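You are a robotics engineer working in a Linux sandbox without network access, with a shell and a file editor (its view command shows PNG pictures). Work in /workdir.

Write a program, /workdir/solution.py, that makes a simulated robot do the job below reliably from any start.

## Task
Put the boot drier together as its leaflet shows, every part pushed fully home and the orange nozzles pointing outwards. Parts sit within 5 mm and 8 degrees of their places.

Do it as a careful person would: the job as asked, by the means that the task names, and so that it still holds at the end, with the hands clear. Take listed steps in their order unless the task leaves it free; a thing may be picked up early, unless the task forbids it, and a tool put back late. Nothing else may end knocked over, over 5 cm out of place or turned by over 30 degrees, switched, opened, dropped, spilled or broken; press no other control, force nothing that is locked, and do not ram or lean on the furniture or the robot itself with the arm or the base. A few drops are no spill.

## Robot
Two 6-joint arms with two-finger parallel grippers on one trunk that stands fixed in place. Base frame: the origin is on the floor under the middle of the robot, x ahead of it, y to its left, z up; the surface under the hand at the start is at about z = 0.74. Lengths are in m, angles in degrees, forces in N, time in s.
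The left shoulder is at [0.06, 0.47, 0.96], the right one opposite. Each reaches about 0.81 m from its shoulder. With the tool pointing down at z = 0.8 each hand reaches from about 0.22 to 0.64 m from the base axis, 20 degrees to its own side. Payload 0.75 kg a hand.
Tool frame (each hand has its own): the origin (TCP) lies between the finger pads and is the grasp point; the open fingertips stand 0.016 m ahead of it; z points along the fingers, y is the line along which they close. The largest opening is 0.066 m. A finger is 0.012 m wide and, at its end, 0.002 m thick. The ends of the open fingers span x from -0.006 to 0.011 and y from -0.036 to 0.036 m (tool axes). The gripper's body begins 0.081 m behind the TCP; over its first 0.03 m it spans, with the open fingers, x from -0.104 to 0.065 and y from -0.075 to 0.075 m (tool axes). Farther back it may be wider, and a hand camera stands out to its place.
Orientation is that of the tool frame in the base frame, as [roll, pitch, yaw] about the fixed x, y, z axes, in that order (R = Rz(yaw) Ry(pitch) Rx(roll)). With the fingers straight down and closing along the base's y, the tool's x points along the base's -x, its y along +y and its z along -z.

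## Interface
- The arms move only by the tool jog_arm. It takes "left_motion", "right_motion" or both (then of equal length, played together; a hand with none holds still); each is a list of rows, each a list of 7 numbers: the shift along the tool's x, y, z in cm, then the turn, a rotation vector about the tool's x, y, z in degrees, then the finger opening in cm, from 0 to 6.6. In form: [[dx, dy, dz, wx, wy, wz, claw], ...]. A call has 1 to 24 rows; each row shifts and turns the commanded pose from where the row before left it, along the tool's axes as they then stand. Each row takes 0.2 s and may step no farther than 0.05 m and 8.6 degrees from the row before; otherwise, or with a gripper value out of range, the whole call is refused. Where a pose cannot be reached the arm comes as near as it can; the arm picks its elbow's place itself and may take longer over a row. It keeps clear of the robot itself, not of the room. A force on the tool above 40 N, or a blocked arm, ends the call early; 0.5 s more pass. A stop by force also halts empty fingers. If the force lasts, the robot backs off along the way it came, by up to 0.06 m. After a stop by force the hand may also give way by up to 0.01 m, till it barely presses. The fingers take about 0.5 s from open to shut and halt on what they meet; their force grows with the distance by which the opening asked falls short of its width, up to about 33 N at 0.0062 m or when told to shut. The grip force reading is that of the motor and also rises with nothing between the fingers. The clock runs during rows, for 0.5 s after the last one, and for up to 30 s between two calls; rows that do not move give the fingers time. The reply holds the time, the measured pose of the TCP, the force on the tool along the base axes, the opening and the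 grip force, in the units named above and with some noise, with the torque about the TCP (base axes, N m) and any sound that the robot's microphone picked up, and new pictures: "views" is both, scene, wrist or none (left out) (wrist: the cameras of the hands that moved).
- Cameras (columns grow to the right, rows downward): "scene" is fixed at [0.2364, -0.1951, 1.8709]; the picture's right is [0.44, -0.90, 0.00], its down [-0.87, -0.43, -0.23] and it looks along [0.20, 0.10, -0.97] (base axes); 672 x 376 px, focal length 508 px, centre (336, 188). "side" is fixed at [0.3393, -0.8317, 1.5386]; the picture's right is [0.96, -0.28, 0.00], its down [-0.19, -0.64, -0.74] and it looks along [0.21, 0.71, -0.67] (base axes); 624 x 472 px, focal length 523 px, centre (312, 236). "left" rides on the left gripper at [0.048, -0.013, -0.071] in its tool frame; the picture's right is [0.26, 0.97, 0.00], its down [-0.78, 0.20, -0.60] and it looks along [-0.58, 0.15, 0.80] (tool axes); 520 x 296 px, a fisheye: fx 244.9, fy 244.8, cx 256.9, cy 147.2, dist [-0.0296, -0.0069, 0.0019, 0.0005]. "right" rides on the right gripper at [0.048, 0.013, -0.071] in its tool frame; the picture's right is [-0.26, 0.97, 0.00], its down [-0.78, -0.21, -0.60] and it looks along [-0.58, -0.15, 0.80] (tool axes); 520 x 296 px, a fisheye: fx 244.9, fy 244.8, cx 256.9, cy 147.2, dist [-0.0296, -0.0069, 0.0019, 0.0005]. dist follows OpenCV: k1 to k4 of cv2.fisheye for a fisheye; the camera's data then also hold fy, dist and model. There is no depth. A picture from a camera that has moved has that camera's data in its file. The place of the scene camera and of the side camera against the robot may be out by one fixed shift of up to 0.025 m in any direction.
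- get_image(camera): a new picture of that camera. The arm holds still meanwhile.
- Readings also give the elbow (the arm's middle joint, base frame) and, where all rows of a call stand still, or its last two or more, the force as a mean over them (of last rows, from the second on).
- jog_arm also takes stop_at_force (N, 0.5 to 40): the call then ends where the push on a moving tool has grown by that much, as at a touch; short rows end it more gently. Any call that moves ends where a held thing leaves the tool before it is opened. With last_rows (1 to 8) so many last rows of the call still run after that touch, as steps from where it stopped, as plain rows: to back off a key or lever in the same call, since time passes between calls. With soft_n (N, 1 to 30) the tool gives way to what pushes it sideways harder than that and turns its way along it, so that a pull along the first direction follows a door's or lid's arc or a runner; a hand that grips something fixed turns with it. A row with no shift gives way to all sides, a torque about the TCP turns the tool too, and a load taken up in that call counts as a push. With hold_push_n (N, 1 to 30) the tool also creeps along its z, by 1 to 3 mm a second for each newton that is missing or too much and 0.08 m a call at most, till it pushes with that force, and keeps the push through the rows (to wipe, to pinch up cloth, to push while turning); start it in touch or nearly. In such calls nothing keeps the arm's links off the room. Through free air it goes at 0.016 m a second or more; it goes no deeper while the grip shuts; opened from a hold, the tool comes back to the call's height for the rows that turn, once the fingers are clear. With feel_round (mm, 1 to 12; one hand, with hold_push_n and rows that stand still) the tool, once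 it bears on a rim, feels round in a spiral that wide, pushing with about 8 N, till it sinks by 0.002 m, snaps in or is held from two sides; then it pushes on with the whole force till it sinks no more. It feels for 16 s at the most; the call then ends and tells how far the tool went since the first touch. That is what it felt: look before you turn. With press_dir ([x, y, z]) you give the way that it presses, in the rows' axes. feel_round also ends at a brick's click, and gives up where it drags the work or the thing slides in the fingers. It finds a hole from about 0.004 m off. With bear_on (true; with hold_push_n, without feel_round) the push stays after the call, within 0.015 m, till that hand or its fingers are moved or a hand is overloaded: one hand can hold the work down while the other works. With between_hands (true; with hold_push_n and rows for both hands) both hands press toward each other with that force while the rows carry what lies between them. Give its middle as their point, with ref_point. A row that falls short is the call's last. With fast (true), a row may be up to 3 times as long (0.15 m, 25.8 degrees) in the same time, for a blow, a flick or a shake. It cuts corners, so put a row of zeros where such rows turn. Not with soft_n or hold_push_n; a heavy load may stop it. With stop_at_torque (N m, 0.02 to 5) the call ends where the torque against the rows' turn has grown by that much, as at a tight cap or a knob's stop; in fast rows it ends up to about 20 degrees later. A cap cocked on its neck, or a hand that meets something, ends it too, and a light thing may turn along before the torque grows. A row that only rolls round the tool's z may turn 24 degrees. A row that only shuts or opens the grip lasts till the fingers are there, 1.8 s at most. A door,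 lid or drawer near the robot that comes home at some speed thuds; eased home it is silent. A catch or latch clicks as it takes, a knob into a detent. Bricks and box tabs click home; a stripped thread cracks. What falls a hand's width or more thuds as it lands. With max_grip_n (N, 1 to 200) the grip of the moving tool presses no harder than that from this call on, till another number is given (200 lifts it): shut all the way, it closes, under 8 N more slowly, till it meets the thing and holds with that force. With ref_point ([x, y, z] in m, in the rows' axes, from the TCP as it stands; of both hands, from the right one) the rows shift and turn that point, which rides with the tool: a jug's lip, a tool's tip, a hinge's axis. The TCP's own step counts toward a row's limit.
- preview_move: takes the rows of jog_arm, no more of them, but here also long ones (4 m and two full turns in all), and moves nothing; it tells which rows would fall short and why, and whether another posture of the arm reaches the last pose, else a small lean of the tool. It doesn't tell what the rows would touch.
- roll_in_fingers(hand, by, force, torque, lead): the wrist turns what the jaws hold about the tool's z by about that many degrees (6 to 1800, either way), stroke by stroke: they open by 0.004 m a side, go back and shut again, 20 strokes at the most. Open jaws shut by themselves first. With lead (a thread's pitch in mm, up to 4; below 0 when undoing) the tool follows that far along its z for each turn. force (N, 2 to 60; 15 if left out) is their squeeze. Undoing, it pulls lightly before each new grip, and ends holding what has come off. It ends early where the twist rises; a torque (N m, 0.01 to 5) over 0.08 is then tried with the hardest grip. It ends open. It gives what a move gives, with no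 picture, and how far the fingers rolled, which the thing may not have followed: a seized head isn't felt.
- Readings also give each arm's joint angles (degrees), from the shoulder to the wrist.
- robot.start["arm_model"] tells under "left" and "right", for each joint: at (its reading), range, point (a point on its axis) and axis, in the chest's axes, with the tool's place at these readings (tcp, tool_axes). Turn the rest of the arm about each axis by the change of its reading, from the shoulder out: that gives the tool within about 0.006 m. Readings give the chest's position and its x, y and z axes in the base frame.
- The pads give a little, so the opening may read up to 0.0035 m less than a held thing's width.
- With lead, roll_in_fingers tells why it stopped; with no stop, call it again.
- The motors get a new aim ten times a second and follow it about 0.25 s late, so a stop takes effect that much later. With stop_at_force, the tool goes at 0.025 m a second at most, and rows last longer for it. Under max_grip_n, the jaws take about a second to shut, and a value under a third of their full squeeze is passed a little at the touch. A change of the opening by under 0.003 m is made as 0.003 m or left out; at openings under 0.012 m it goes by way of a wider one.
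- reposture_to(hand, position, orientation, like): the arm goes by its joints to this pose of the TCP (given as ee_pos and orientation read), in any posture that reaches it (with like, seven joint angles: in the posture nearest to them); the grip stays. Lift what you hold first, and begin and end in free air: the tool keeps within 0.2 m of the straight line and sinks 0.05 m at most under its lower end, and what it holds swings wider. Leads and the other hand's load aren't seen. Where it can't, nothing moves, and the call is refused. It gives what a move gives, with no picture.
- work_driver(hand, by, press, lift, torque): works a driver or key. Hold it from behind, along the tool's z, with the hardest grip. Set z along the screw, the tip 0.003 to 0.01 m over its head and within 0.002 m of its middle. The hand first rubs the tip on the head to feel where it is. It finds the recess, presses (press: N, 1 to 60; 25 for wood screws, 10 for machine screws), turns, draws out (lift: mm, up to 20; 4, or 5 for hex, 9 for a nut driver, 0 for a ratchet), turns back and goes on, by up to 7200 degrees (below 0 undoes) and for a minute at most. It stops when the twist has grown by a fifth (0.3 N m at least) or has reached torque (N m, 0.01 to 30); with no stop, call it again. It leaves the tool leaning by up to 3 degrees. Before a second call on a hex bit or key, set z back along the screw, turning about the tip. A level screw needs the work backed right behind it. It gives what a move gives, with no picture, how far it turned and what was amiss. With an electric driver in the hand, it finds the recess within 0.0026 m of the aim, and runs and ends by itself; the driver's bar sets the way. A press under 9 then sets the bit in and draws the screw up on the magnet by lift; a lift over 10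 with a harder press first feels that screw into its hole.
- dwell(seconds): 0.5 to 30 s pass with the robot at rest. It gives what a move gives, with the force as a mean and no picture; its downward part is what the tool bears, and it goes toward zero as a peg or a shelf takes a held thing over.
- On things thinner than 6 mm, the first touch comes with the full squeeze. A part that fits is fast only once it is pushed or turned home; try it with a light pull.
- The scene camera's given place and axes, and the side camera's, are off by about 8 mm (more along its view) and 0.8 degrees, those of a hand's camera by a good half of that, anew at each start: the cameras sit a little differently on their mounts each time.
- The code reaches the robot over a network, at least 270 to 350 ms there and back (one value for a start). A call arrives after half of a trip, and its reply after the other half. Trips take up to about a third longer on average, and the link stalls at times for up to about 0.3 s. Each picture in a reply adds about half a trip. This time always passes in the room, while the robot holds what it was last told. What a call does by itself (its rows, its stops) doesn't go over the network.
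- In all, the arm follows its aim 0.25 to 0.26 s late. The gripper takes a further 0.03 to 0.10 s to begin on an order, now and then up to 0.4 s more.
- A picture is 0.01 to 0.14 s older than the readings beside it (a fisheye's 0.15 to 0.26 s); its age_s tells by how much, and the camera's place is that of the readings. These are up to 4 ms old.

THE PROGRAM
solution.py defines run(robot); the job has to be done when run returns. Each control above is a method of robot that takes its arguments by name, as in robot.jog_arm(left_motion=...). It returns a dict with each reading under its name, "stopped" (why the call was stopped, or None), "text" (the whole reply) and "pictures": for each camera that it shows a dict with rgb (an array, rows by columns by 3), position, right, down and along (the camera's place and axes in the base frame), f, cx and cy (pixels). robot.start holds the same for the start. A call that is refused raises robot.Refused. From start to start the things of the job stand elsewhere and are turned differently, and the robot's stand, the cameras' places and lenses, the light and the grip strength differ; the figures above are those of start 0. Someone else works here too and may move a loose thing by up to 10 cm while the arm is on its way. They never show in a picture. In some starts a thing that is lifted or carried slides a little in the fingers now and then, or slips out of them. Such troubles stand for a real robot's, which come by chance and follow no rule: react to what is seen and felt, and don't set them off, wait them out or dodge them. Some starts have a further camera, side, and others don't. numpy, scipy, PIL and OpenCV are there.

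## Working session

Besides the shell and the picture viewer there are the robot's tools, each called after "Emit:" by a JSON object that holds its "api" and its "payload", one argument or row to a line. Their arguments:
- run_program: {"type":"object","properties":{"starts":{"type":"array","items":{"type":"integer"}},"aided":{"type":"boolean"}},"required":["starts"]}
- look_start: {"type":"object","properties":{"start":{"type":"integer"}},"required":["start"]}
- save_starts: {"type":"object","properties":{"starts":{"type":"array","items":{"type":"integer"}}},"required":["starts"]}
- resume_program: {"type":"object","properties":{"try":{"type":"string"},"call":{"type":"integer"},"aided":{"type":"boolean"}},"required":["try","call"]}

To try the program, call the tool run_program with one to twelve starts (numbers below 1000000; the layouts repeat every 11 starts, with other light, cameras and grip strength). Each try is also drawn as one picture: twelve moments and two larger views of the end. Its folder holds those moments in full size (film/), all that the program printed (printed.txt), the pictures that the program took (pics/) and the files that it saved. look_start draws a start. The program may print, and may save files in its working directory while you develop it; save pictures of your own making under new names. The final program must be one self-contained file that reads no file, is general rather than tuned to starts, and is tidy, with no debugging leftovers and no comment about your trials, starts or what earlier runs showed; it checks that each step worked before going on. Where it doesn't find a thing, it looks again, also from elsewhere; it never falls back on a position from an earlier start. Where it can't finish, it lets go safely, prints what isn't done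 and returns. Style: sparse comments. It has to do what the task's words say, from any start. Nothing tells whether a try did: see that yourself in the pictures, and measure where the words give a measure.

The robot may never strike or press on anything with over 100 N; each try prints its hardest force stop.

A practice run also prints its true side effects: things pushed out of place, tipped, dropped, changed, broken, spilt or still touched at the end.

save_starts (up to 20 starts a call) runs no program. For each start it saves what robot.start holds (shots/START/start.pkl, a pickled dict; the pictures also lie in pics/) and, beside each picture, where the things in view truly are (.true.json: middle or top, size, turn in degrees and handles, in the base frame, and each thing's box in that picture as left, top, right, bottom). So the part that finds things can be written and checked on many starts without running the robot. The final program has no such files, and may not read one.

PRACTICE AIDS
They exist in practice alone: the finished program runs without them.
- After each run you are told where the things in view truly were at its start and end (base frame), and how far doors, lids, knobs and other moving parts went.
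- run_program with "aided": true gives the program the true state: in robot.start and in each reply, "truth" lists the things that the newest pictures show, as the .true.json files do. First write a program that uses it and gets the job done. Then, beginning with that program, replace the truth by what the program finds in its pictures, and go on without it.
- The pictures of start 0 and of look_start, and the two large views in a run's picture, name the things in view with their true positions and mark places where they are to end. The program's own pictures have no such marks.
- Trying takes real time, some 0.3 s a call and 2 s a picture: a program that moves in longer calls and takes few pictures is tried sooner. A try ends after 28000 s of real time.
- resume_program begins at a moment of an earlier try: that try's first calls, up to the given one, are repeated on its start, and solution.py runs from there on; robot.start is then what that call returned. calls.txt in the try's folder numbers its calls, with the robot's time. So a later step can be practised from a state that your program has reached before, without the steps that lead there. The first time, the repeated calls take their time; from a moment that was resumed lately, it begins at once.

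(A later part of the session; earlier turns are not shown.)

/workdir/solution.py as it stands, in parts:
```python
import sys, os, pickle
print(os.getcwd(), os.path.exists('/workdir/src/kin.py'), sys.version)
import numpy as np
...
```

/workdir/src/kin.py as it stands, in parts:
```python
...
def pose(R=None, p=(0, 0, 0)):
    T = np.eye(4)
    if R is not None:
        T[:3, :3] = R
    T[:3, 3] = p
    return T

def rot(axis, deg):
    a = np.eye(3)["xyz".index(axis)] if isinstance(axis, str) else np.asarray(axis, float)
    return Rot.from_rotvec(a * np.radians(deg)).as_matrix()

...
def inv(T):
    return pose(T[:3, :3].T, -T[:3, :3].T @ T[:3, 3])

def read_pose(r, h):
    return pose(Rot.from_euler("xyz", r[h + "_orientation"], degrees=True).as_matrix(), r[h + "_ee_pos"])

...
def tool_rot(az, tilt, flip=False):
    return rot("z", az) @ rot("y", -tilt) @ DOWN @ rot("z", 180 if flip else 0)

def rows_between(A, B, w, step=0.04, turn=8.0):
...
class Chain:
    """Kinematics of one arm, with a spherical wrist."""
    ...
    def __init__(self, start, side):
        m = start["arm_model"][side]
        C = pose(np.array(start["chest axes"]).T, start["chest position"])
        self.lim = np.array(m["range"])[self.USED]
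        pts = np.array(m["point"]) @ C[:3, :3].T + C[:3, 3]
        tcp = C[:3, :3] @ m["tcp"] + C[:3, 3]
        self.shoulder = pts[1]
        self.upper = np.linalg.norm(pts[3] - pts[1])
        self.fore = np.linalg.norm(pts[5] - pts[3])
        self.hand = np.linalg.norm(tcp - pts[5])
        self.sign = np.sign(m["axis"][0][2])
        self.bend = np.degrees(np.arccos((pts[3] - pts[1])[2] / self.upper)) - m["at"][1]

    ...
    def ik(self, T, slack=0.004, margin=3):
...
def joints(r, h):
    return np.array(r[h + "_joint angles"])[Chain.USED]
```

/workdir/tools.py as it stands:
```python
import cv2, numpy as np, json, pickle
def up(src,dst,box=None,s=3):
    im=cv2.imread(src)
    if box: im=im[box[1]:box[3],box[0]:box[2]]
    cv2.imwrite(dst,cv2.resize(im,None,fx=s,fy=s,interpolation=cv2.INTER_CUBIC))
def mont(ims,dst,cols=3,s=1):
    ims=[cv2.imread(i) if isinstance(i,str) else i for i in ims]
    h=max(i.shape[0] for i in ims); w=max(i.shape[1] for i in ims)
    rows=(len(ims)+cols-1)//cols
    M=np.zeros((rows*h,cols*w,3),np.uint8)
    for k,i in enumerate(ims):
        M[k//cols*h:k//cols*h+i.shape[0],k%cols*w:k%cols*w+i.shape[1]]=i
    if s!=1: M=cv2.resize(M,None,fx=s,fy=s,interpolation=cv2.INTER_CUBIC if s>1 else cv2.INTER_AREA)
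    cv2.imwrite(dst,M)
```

```bash
cd /workdir; python3 - <<'EOF'
import cv2,numpy as np
for h in ('left','right'):
    print(h,[ (i,int(np.percentile(np.abs(cv2.Laplacian(cv2.GaussianBlur(cv2.imread(f'shots/{i}/pics/000_{h}.png',0).astype(np.float32),(0,0),0.7),cv2.CV_32F)),99.5))) for i in range(20)])
EOF
cat > src/explore1.py <<'EOF'
import sys; sys.path.insert(0,'/workdir/src')
from kin import *
import pickle
def hand_pts():
    P=[]
    for y in (-1,1):
        for t in np.linspace(0,1,6):
            P+= [[x*(1+t),y*(0.036+0.039*t),0.016-0.097*t] for x in (-0.008,0.011)]
    for z in (-0.081,-0.11):
        for x in np.linspace(-0.065,0.065,5):
            for y in np.linspace(-0.075,0.075,5): P.append([x,y,z])
        for y in (-0.03,0,0.03): P+=[[-0.104,y,z],[-0.085,y,z]]
    for z in (-0.14,-0.17,-0.2,-0.23):
        for a in range(0,360,45): P.append([0.05*np.cos(np.radians(a)),0.05*np.sin(np.radians(a)),z])
    return np.array(P)
HP=hand_pts()
def clearance(T,things):
    P=HP@T[:3,:3].T+T[:3,3]
    c=P[:,2].min()-0.745
    for t in things:
        if 'size' not in t: continue
        L=(P-t['centre'])@rot('z',t['yaw'])
        c=min(c,np.linalg.norm(np.maximum(np.abs(L)-np.array(t['size'])/2,0),axis=1).min())
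    bad=(P[:,0]>0.70)&(P[:,1]<0)
    if bad.any(): c=0
    return c
def cam_in_tool(st,h):
    p=st['pictures'][h]
    return inv(read_pose(st,h))@pose(np.array([p['right'],p['down'],p['along']]).T,p['position'])
def run(robot):
    st=robot.start; things=st['truth']; rng=np.random.default_rng(0)
    log=[]
    def go(h,T,q):
        return robot.reposture_to(hand=h,position=list(map(float,T[:3,3])),orientation=list(map(float,Rot.from_matrix(T[:3,:3]).as_euler('xyz',degrees=True))),like=list(map(float,np.insert(q,2,0))))
    def get(n): return [t for t in things if t['name']==n]
    plan={'right':[(get('boot nozzle')[0],6,0.13,0.17),(get('glove paddle')[0],6,0.13,0.17),(get('charcoal filter')[0],5,0.13,0.17),(get('boot drier base')[0],5,0.17,0.24)],
          'left':[(get('short pipe')[1],6,0.14,0.18),(get('long pipe')[1],4,0.18,0.22),(get('boot drier base')[0],7,0.15,0.24)]}
    for h in plan:
        ch=Chain(st,h); X=cam_in_tool(st,h); r=st; cur=read_pose(st,h)
        for t,n,d0,d1 in plan[h]:
            C=[]
            for k in range(6000):
                R=tool_rot(rng.uniform(-180,180),rng.uniform(0,85))@rot('z',rng.choice([0,180,rng.uniform(0,360)]))
                a=(R@X[:3,:3])[:,2]
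                T=pose(R,np.array(t['centre'])-a*rng.uniform(d0,d1)-R@X[:3,3])
                if a[2]>-0.1 or clearance(T,things)<0.03: continue
                q=ch.ik(T,0.015,8)
                if q: C.append((a,T,q[0]))
            if not C: print('none',t['name']); continue
            pick=[min(C,key=lambda c:c[0][2])]
            while len(pick)<n: pick.append(max(C,key=lambda c:min(np.linalg.norm(c[0]-p[0]) for p in pick)))
            for a,T,q in pick:
                U=T.copy(); U[:3,3]+=(0,0,0.0); 
                # via a high point
                sh=ch.shoulder; dirn=(T[:3,3]-sh)*[1,1,0]; dirn/=np.linalg.norm(dirn)
                U[:3,3]=T[:3,3]-dirn*0.06; U[2,3]=max(T[2,3],1.03)
                qu=ch.ik(U,0.005,3)
                if not qu: continue
                qu=min(qu,key=lambda s:np.abs(s-q).sum())
                try: r=go(h,U,qu)
                except robot.Refused as e: print('refused',e); continue
                r=robot.jog_arm(**{h+'_motion':rows_between(U,T,0.066,0.03)},views='none')
                r=robot.dwell(seconds=0.5)
                p=robot.get_image(camera=h)
                log.append(dict(h=h,name=t['name'],pic=p['pictures'][h],T=read_pose(r,h),q=joints(r,h),cmd=T,truth=p['truth']))
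                print(len(log)-1,h,t['name'],a.round(2),(read_pose(r,h)[:3,3]-T[:3,3]).round(4),r['stopped'])
                r=robot.jog_arm(**{h+'_motion':rows_between(T,U,0.066,0.03)},views='none')
        s=1 if h=='left' else -1
        T=pose(tool_rot(0,0),(0.3,0.35*s,1.05)); go(h,T,ch.ik(T)[0])
    pickle.dump(log,open('log.pkl','wb'))
EOF
cp src/explore1.py solution.py
```

```text
left [(0, 69), (1, 31), (2, 44), (3, 57), (4, 29), (5, 43), (6, 53), (7, 32), (8, 31), (9, 25), (10, 57), (11, 56), (12, 46), (13, 48), (14, 52), (15, 44), (16, 45), (17, 45), (18, 43), (19, 56)]
right [(0, 43), (1, 50), (2, 61), (3, 59), (4, 46), (5, 35), (6, 52), (7, 40), (8, 44), (9, 32), (10, 52), (11, 27), (12, 62), (13, 54), (14, 43), (15, 44), (16, 31), (17, 32), (18, 58), (19, 38)]
```

Emit:
{"api": "run_program", "payload": {
  "starts": [3],
  "aided": true
}}

```text
start 3: the program ran to its end; ended at 262 s after 138 calls; force stops 0; side effects: none; picture: runs/004_start3/film.png
truly, at the start (base frame, m): boot drier base middle [0.579, 0.128, 0.777], turned -90.0 degrees; long pipe middle [0.602, 0.412, 0.823], turned -93.0 degrees; short pipe middle [0.512, 0.416, 0.788], turned -93.0 degrees; boot nozzle middle [0.551, -0.1, 0.783], turned -92.0 degrees; glove paddle middle [0.465, -0.102, 0.788], turned -92.0 degrees; long pipe middle [0.597, 0.322, 0.823], turned -93.0 degrees; short pipe middle [0.507, 0.327, 0.788], turned -93.0 degrees; boot nozzle middle [0.68, -0.21, 0.783], turned -5.0 degrees; glove paddle middle [0.474, -0.306, 0.784], turned 126.0 degrees; charcoal filter middle [0.649, -0.159, 0.774], turned -92.0 degrees; pipe tray middle [0.555, 0.369, 0.746], turned -93.0 degrees; yellow t-shirt middle [0.583, -0.451, 0.772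], its own corners (two of the hem, then the upper outer ends) [[0.504, -0.455, 0.741], [0.576, -0.447, 0.741], [0.632, -0.549, 0.741], [0.528, -0.374, 0.741]], the middle of its top edge [0.667, -0.473, 0.745], 21% lying open
truly, at the end (base frame, m): boot drier base middle [0.579, 0.128, 0.777], turned -90.0 degrees; long pipe middle [0.602, 0.412, 0.823], turned -93.0 degrees; short pipe middle [0.512, 0.416, 0.788], turned -93.0 degrees; boot nozzle middle [0.551, -0.1, 0.783], turned -92.0 degrees; glove paddle middle [0.465, -0.102, 0.788], turned -92.0 degrees; long pipe middle [0.597, 0.322, 0.823], turned -93.0 degrees; short pipe middle [0.507, 0.327, 0.788], turned -93.0 degrees; boot nozzle middle [0.68, -0.21, 0.783], turned -5.0 degrees; glove paddle middle [0.474, -0.306, 0.784], turned 126.0 degrees; charcoal filter middle [0.649, -0.159, 0.774], turned -92.0 degrees; pipe tray middle [0.555, 0.369, 0.746], turned -93.0 degrees; yellow t-shirt middle [0.583, -0.451, 0.772], its own corners (two of the hem, then the upper outer ends) [[0.504, -0.455, 0.741], [0.576, -0.447, 0.741], [0.632, -0.549, 0.741], [0.528, -0.374, 0.741]], the middle of its top edge [0.667, -0.473, 0.745], 21% lying open; nozzle tray middle [0.559, -0.156, 0.748], turned -92.0 degrees
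none boot nozzle
0 right glove paddle [ 0.33 -0.01 -0.94] [-0.0047 -0.0071 -0.0093] None
1 right glove paddle [ 0.76  0.63 -0.15] [-0.0048 -0.0065 -0.0075] None
2 right glove paddle [ 0.79 -0.6  -0.14] [-0.0068 -0.0042 -0.0101] None
3 right glove paddle [ 0.09  0.87 -0.48] [-0.0062 -0.0062 -0.0082] None
4 right glove paddle [ 0.3  -0.68 -0.67] [-0.0057 -0.002  -0.011 ] None
5 right glove paddle [ 0.85  0.   -0.53] [-0.006  -0.0045 -0.0083] None
none charcoal filter
6 right boot drier base [ 0.16  0.37 -0.92] [-0.006  -0.0027 -0.0187] None
7 right boot drier base [ 0.89  0.09 -0.45] [-0.0051 -0.0055 -0.0157] None
8 right boot drier base [-0.02  0.74 -0.67] [-0.0063 -0.0017 -0.0175] None
9 right boot drier base [ 0.58  0.28 -0.77] [-0.0007 -0.0064 -0.0153] None
10 right boot drier base [ 0.75  0.14 -0.64] [-0.0014 -0.0062 -0.0168] None
11 left short pipe [-0.02 -0.15 -0.99] [-0.0071  0.001  -0.0079] None
12 left short pipe [ 0.89  0.44 -0.12] [-0.0059  0.0025 -0.0054] None
refused it found no way there; nothing moved
13 left short pipe [ 0.39  0.5  -0.77] [-0.0122  0.0055  0.0202] None
14 left short pipe [ 0.71  0.03 -0.7 ] [-0.0034  0.0034 -0.0046] None
15 left short pipe [ 0.96 -0.03 -0.29] [-0.0073  0.0031 -0.0046] None
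16 left long pipe [-0.07 -0.13 -0.99] [-0.006  -0.0023 -0.0109] None
17 left long pipe [ 0.35  0.87 -0.36] [-0.007  -0.0008 -0.0106] None
18 left long pipe [ 0.89 -0.12 -0.45] [-0.0059 -0.0011 -0.0061] None
19 left long pipe [ 0.48  0.34 -0.81] [-0.0046  0.0002 -0.0086] None
20 left boot drier base [ 0.01 -0.   -1.  ] [-0.0062 -0.     -0.0128] None
21 left boot drier base [ 0.98 -0.05 -0.19] [-0.0067  0.0035 -0.0069] None
22 left boot drier base [ 0.48 -0.64 -0.6 ] [-0.008   0.0007 -0.0096] None
23 left boot drier base [ 0.63  0.35 -0.69] [-0.0051  0.0017 -0.0109] None
24 left boot drier base [-0.28 -0.53 -0.8 ] [-0.0063  0.0008 -0.0121] None
25 left boot drier base [ 0.5  -0.17 -0.85] [-0.0037  0.0034 -0.0108] None
26 left boot drier base [ 0.15  0.54 -0.82] [-0.0077 -0.0001 -0.0135] None
```

```bash
cd /workdir; ls runs; python3 - <<'EOF'
import pickle,cv2
from tools import *
L=pickle.load(open('runs/004_start3/log.pkl','rb'))
def im(i):
    a=L[i]['pic']['rgb'][:,:,::-1].copy(); cv2.putText(a,str(i),(5,20),0,0.7,(0,0,255),2); return a
mont([im(i) for i in (0,1,2,3,4,5,11,12,13,14,15,16)],'tmp/a.png',3)
mont([im(i) for i in (17,18,19,20,21,22,23,24,25,26,7,9)],'tmp/b.png',3)
EOF
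```

```text
002_start4
003_start0
004_start3
```

View /workdir/tmp/a.png

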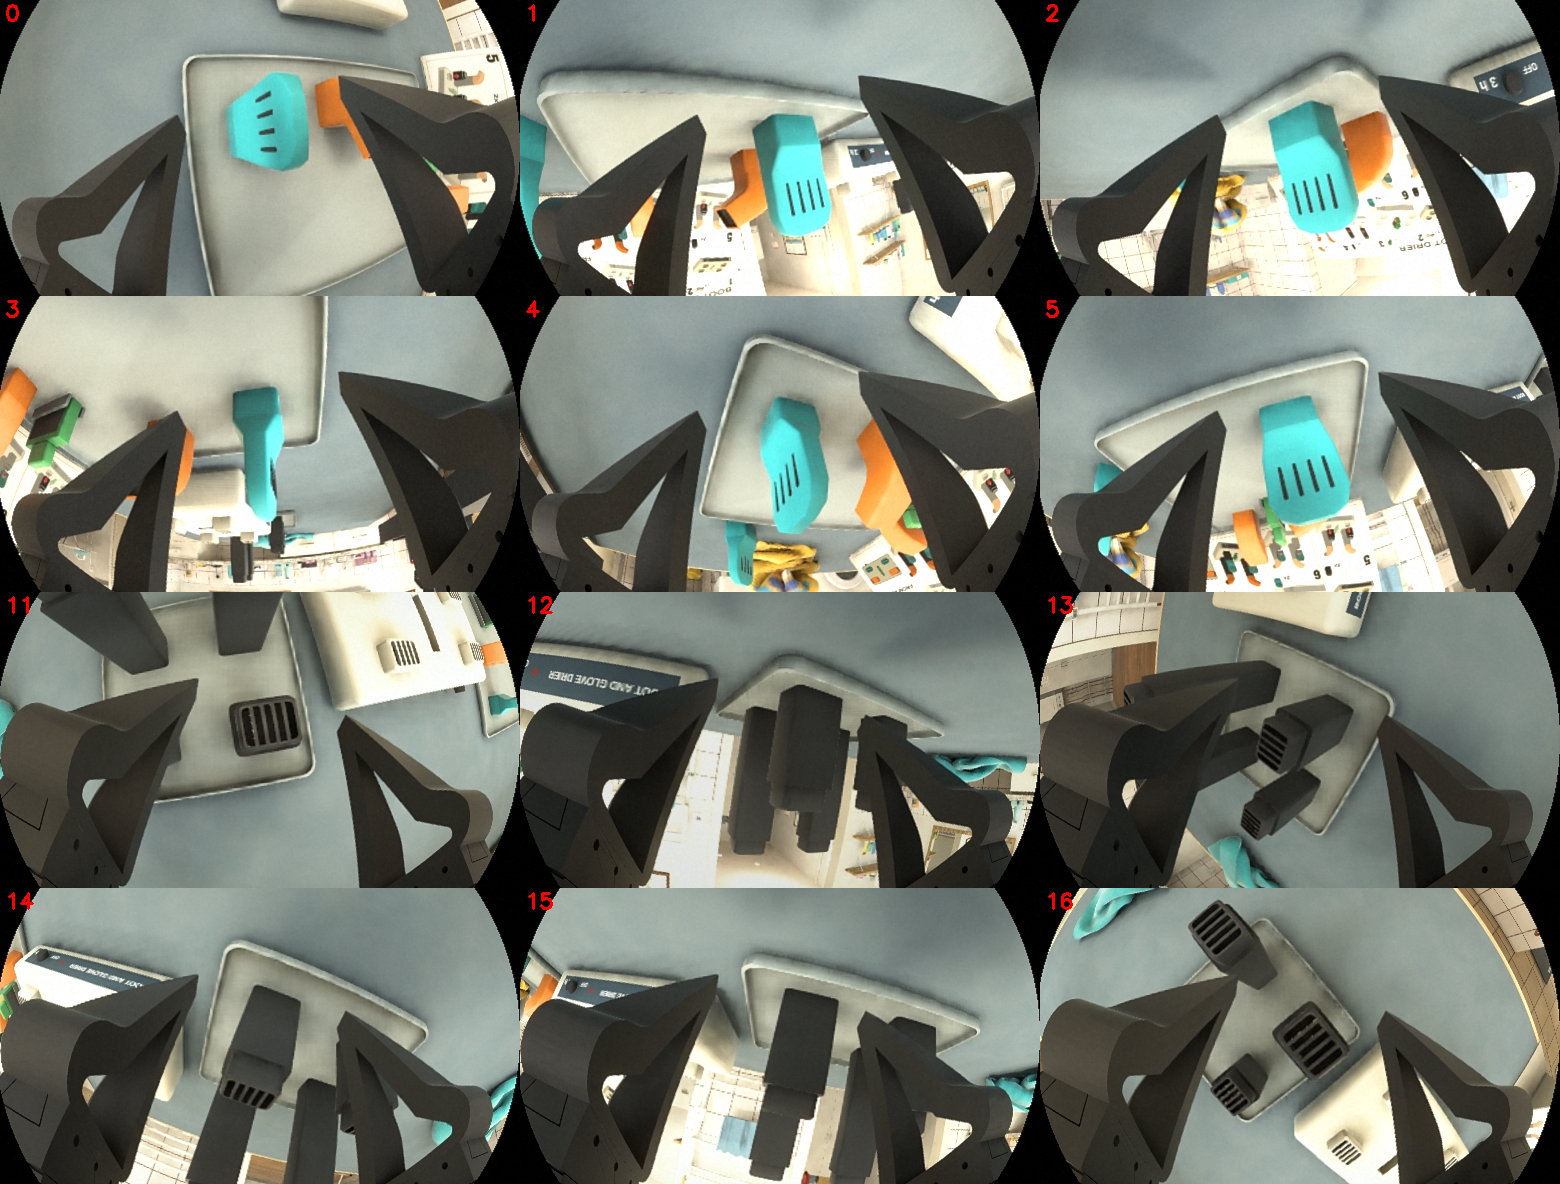

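View /workdir/tmp/b.png

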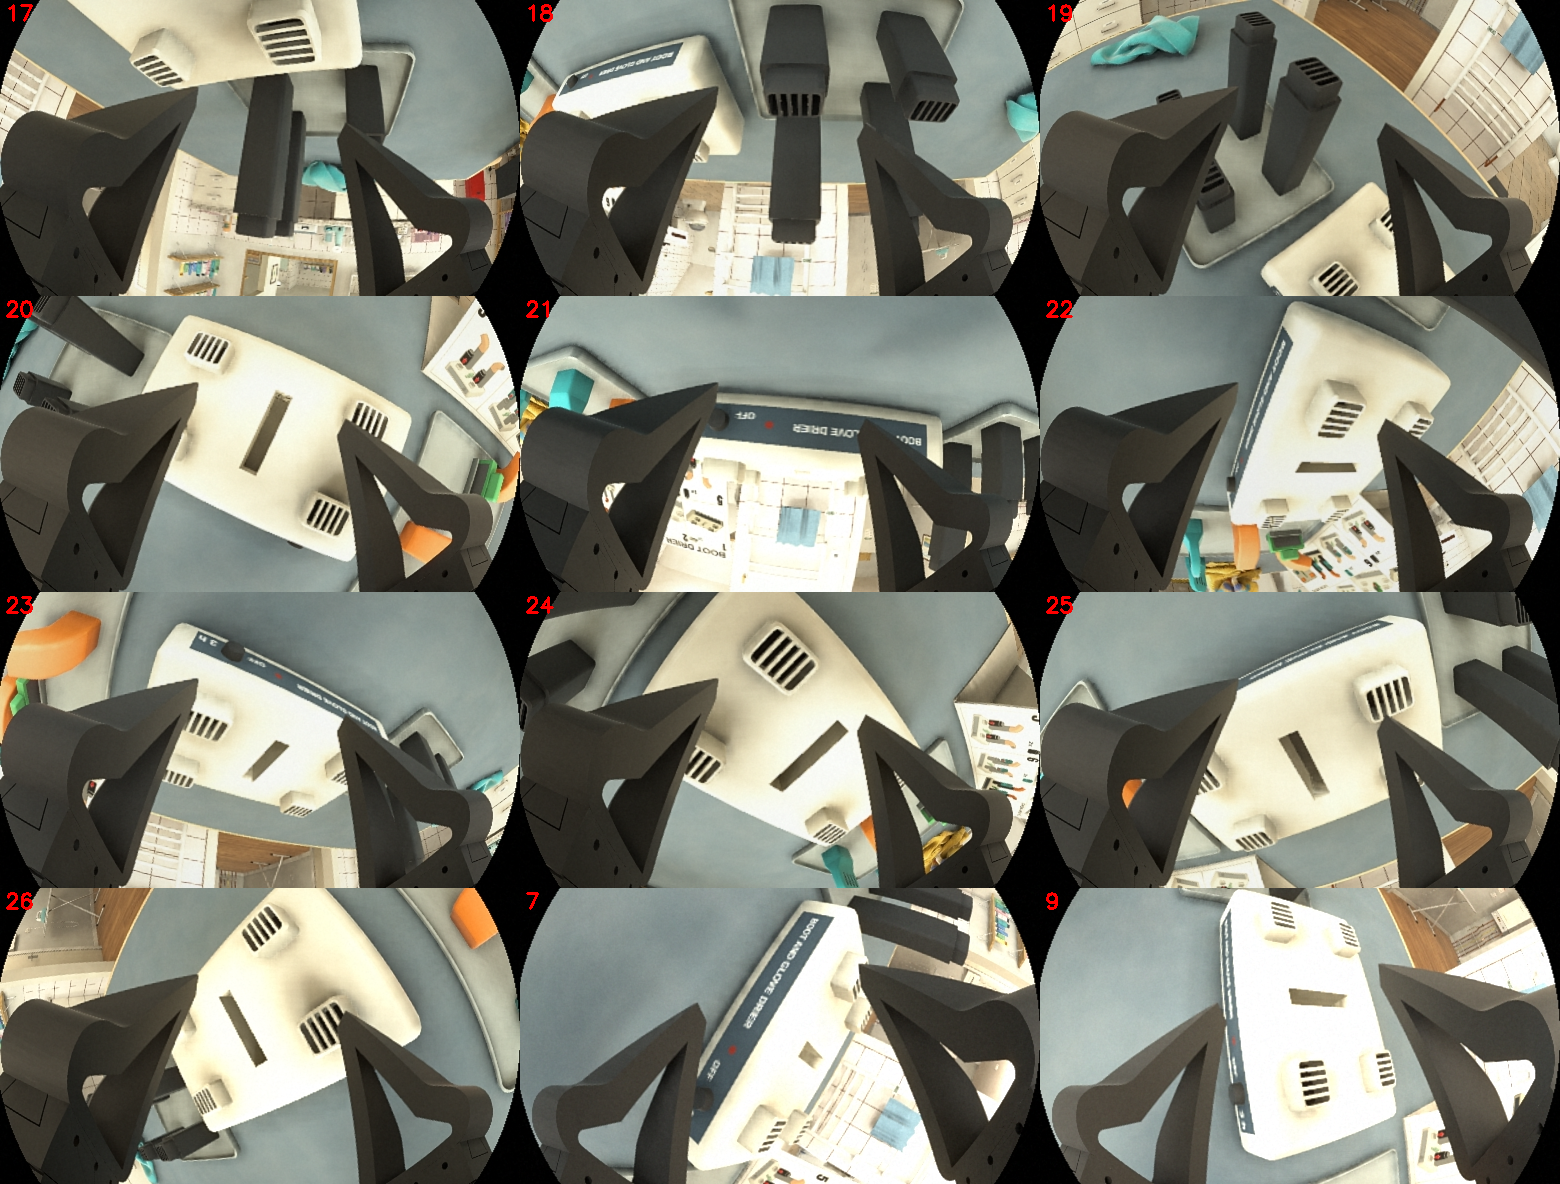

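```bash
cd /workdir; python3 - <<'EOF'
import pickle,cv2,sys
sys.path.insert(0,'src')
from tools import *
from kin import *
out=[]
for h in ('left','right'):
    A=np.array([cv2.imread(f'shots/{i}/pics/000_{h}.png') for i in range(20)])
    m=(A.max(3)<85).mean(0)
    out.append(cv2.cvtColor((m*255).astype(np.uint8),cv2.COLOR_GRAY2BGR))
    for i in range(3):
        st=pickle.load(open(f'shots/{i}/start.pkl','rb')); p=st['pictures'][h]
        X=inv(read_pose(st,h))@pose(np.array([p['right'],p['down'],p['along']]).T,p['position'])
        print(h,X[:3,3].round(4),X[:3,2].round(3),X[:3,0].round(3),p['f'],p['fy'],p['cx'],p['cy'],p['dist'])
L=pickle.load(open('runs/004_start3/log.pkl','rb'))
def crop(i,x,y,w=130,h=74,s=4): return cv2.resize(L[i]['pic']['rgb'][y:y+h,x:x+w,::-1],None,fx=s,fy=s,interpolation=cv2.INTER_CUBIC)
def g(a,k=0.6): return (255*(a/255.)**k).astype(np.uint8)
out+=[crop(17,220,0),crop(24,200,25),g(crop(11,205,98)),g(crop(18,215,55)),g(crop(13,205,110)),g(crop(15,220,175))]
mont(out,'tmp/a.png',3)
EOF
```

```text
left [ 0.0481 -0.0132 -0.0709] [-0.578  0.153  0.802] [ 0.255  0.967 -0.001] 244.9 244.8 256.9 147.2 [-0.0296 -0.0069  0.0019  0.0005]
left [ 0.048  -0.0129 -0.0708] [-0.577  0.154  0.802] [ 0.257  0.966 -0.001] 244.9 244.8 256.9 147.2 [-0.0296 -0.0069  0.0019  0.0005]
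left [ 0.0477 -0.0132 -0.0708] [-0.578  0.151  0.802] [0.254 0.967 0.001] 244.9 244.8 256.9 147.2 [-0.0296 -0.0069  0.0019  0.0005]
right [ 0.0465  0.012  -0.0713] [-0.576 -0.154  0.803] [-0.257  0.966  0.   ] 244.9 244.8 256.9 147.2 [-0.0296 -0.0069  0.0019  0.0005]
right [ 0.0467  0.0122 -0.0709] [-0.577 -0.151  0.803] [-0.255  0.967 -0.001] 244.9 244.8 256.9 147.2 [-0.0296 -0.0069  0.0019  0.0005]
right [ 0.0467  0.0121 -0.071 ] [-0.578 -0.153  0.802] [-0.257  0.966 -0.001] 244.9 244.8 256.9 147.2 [-0.0296 -0.0069  0.0019  0.0005]
```

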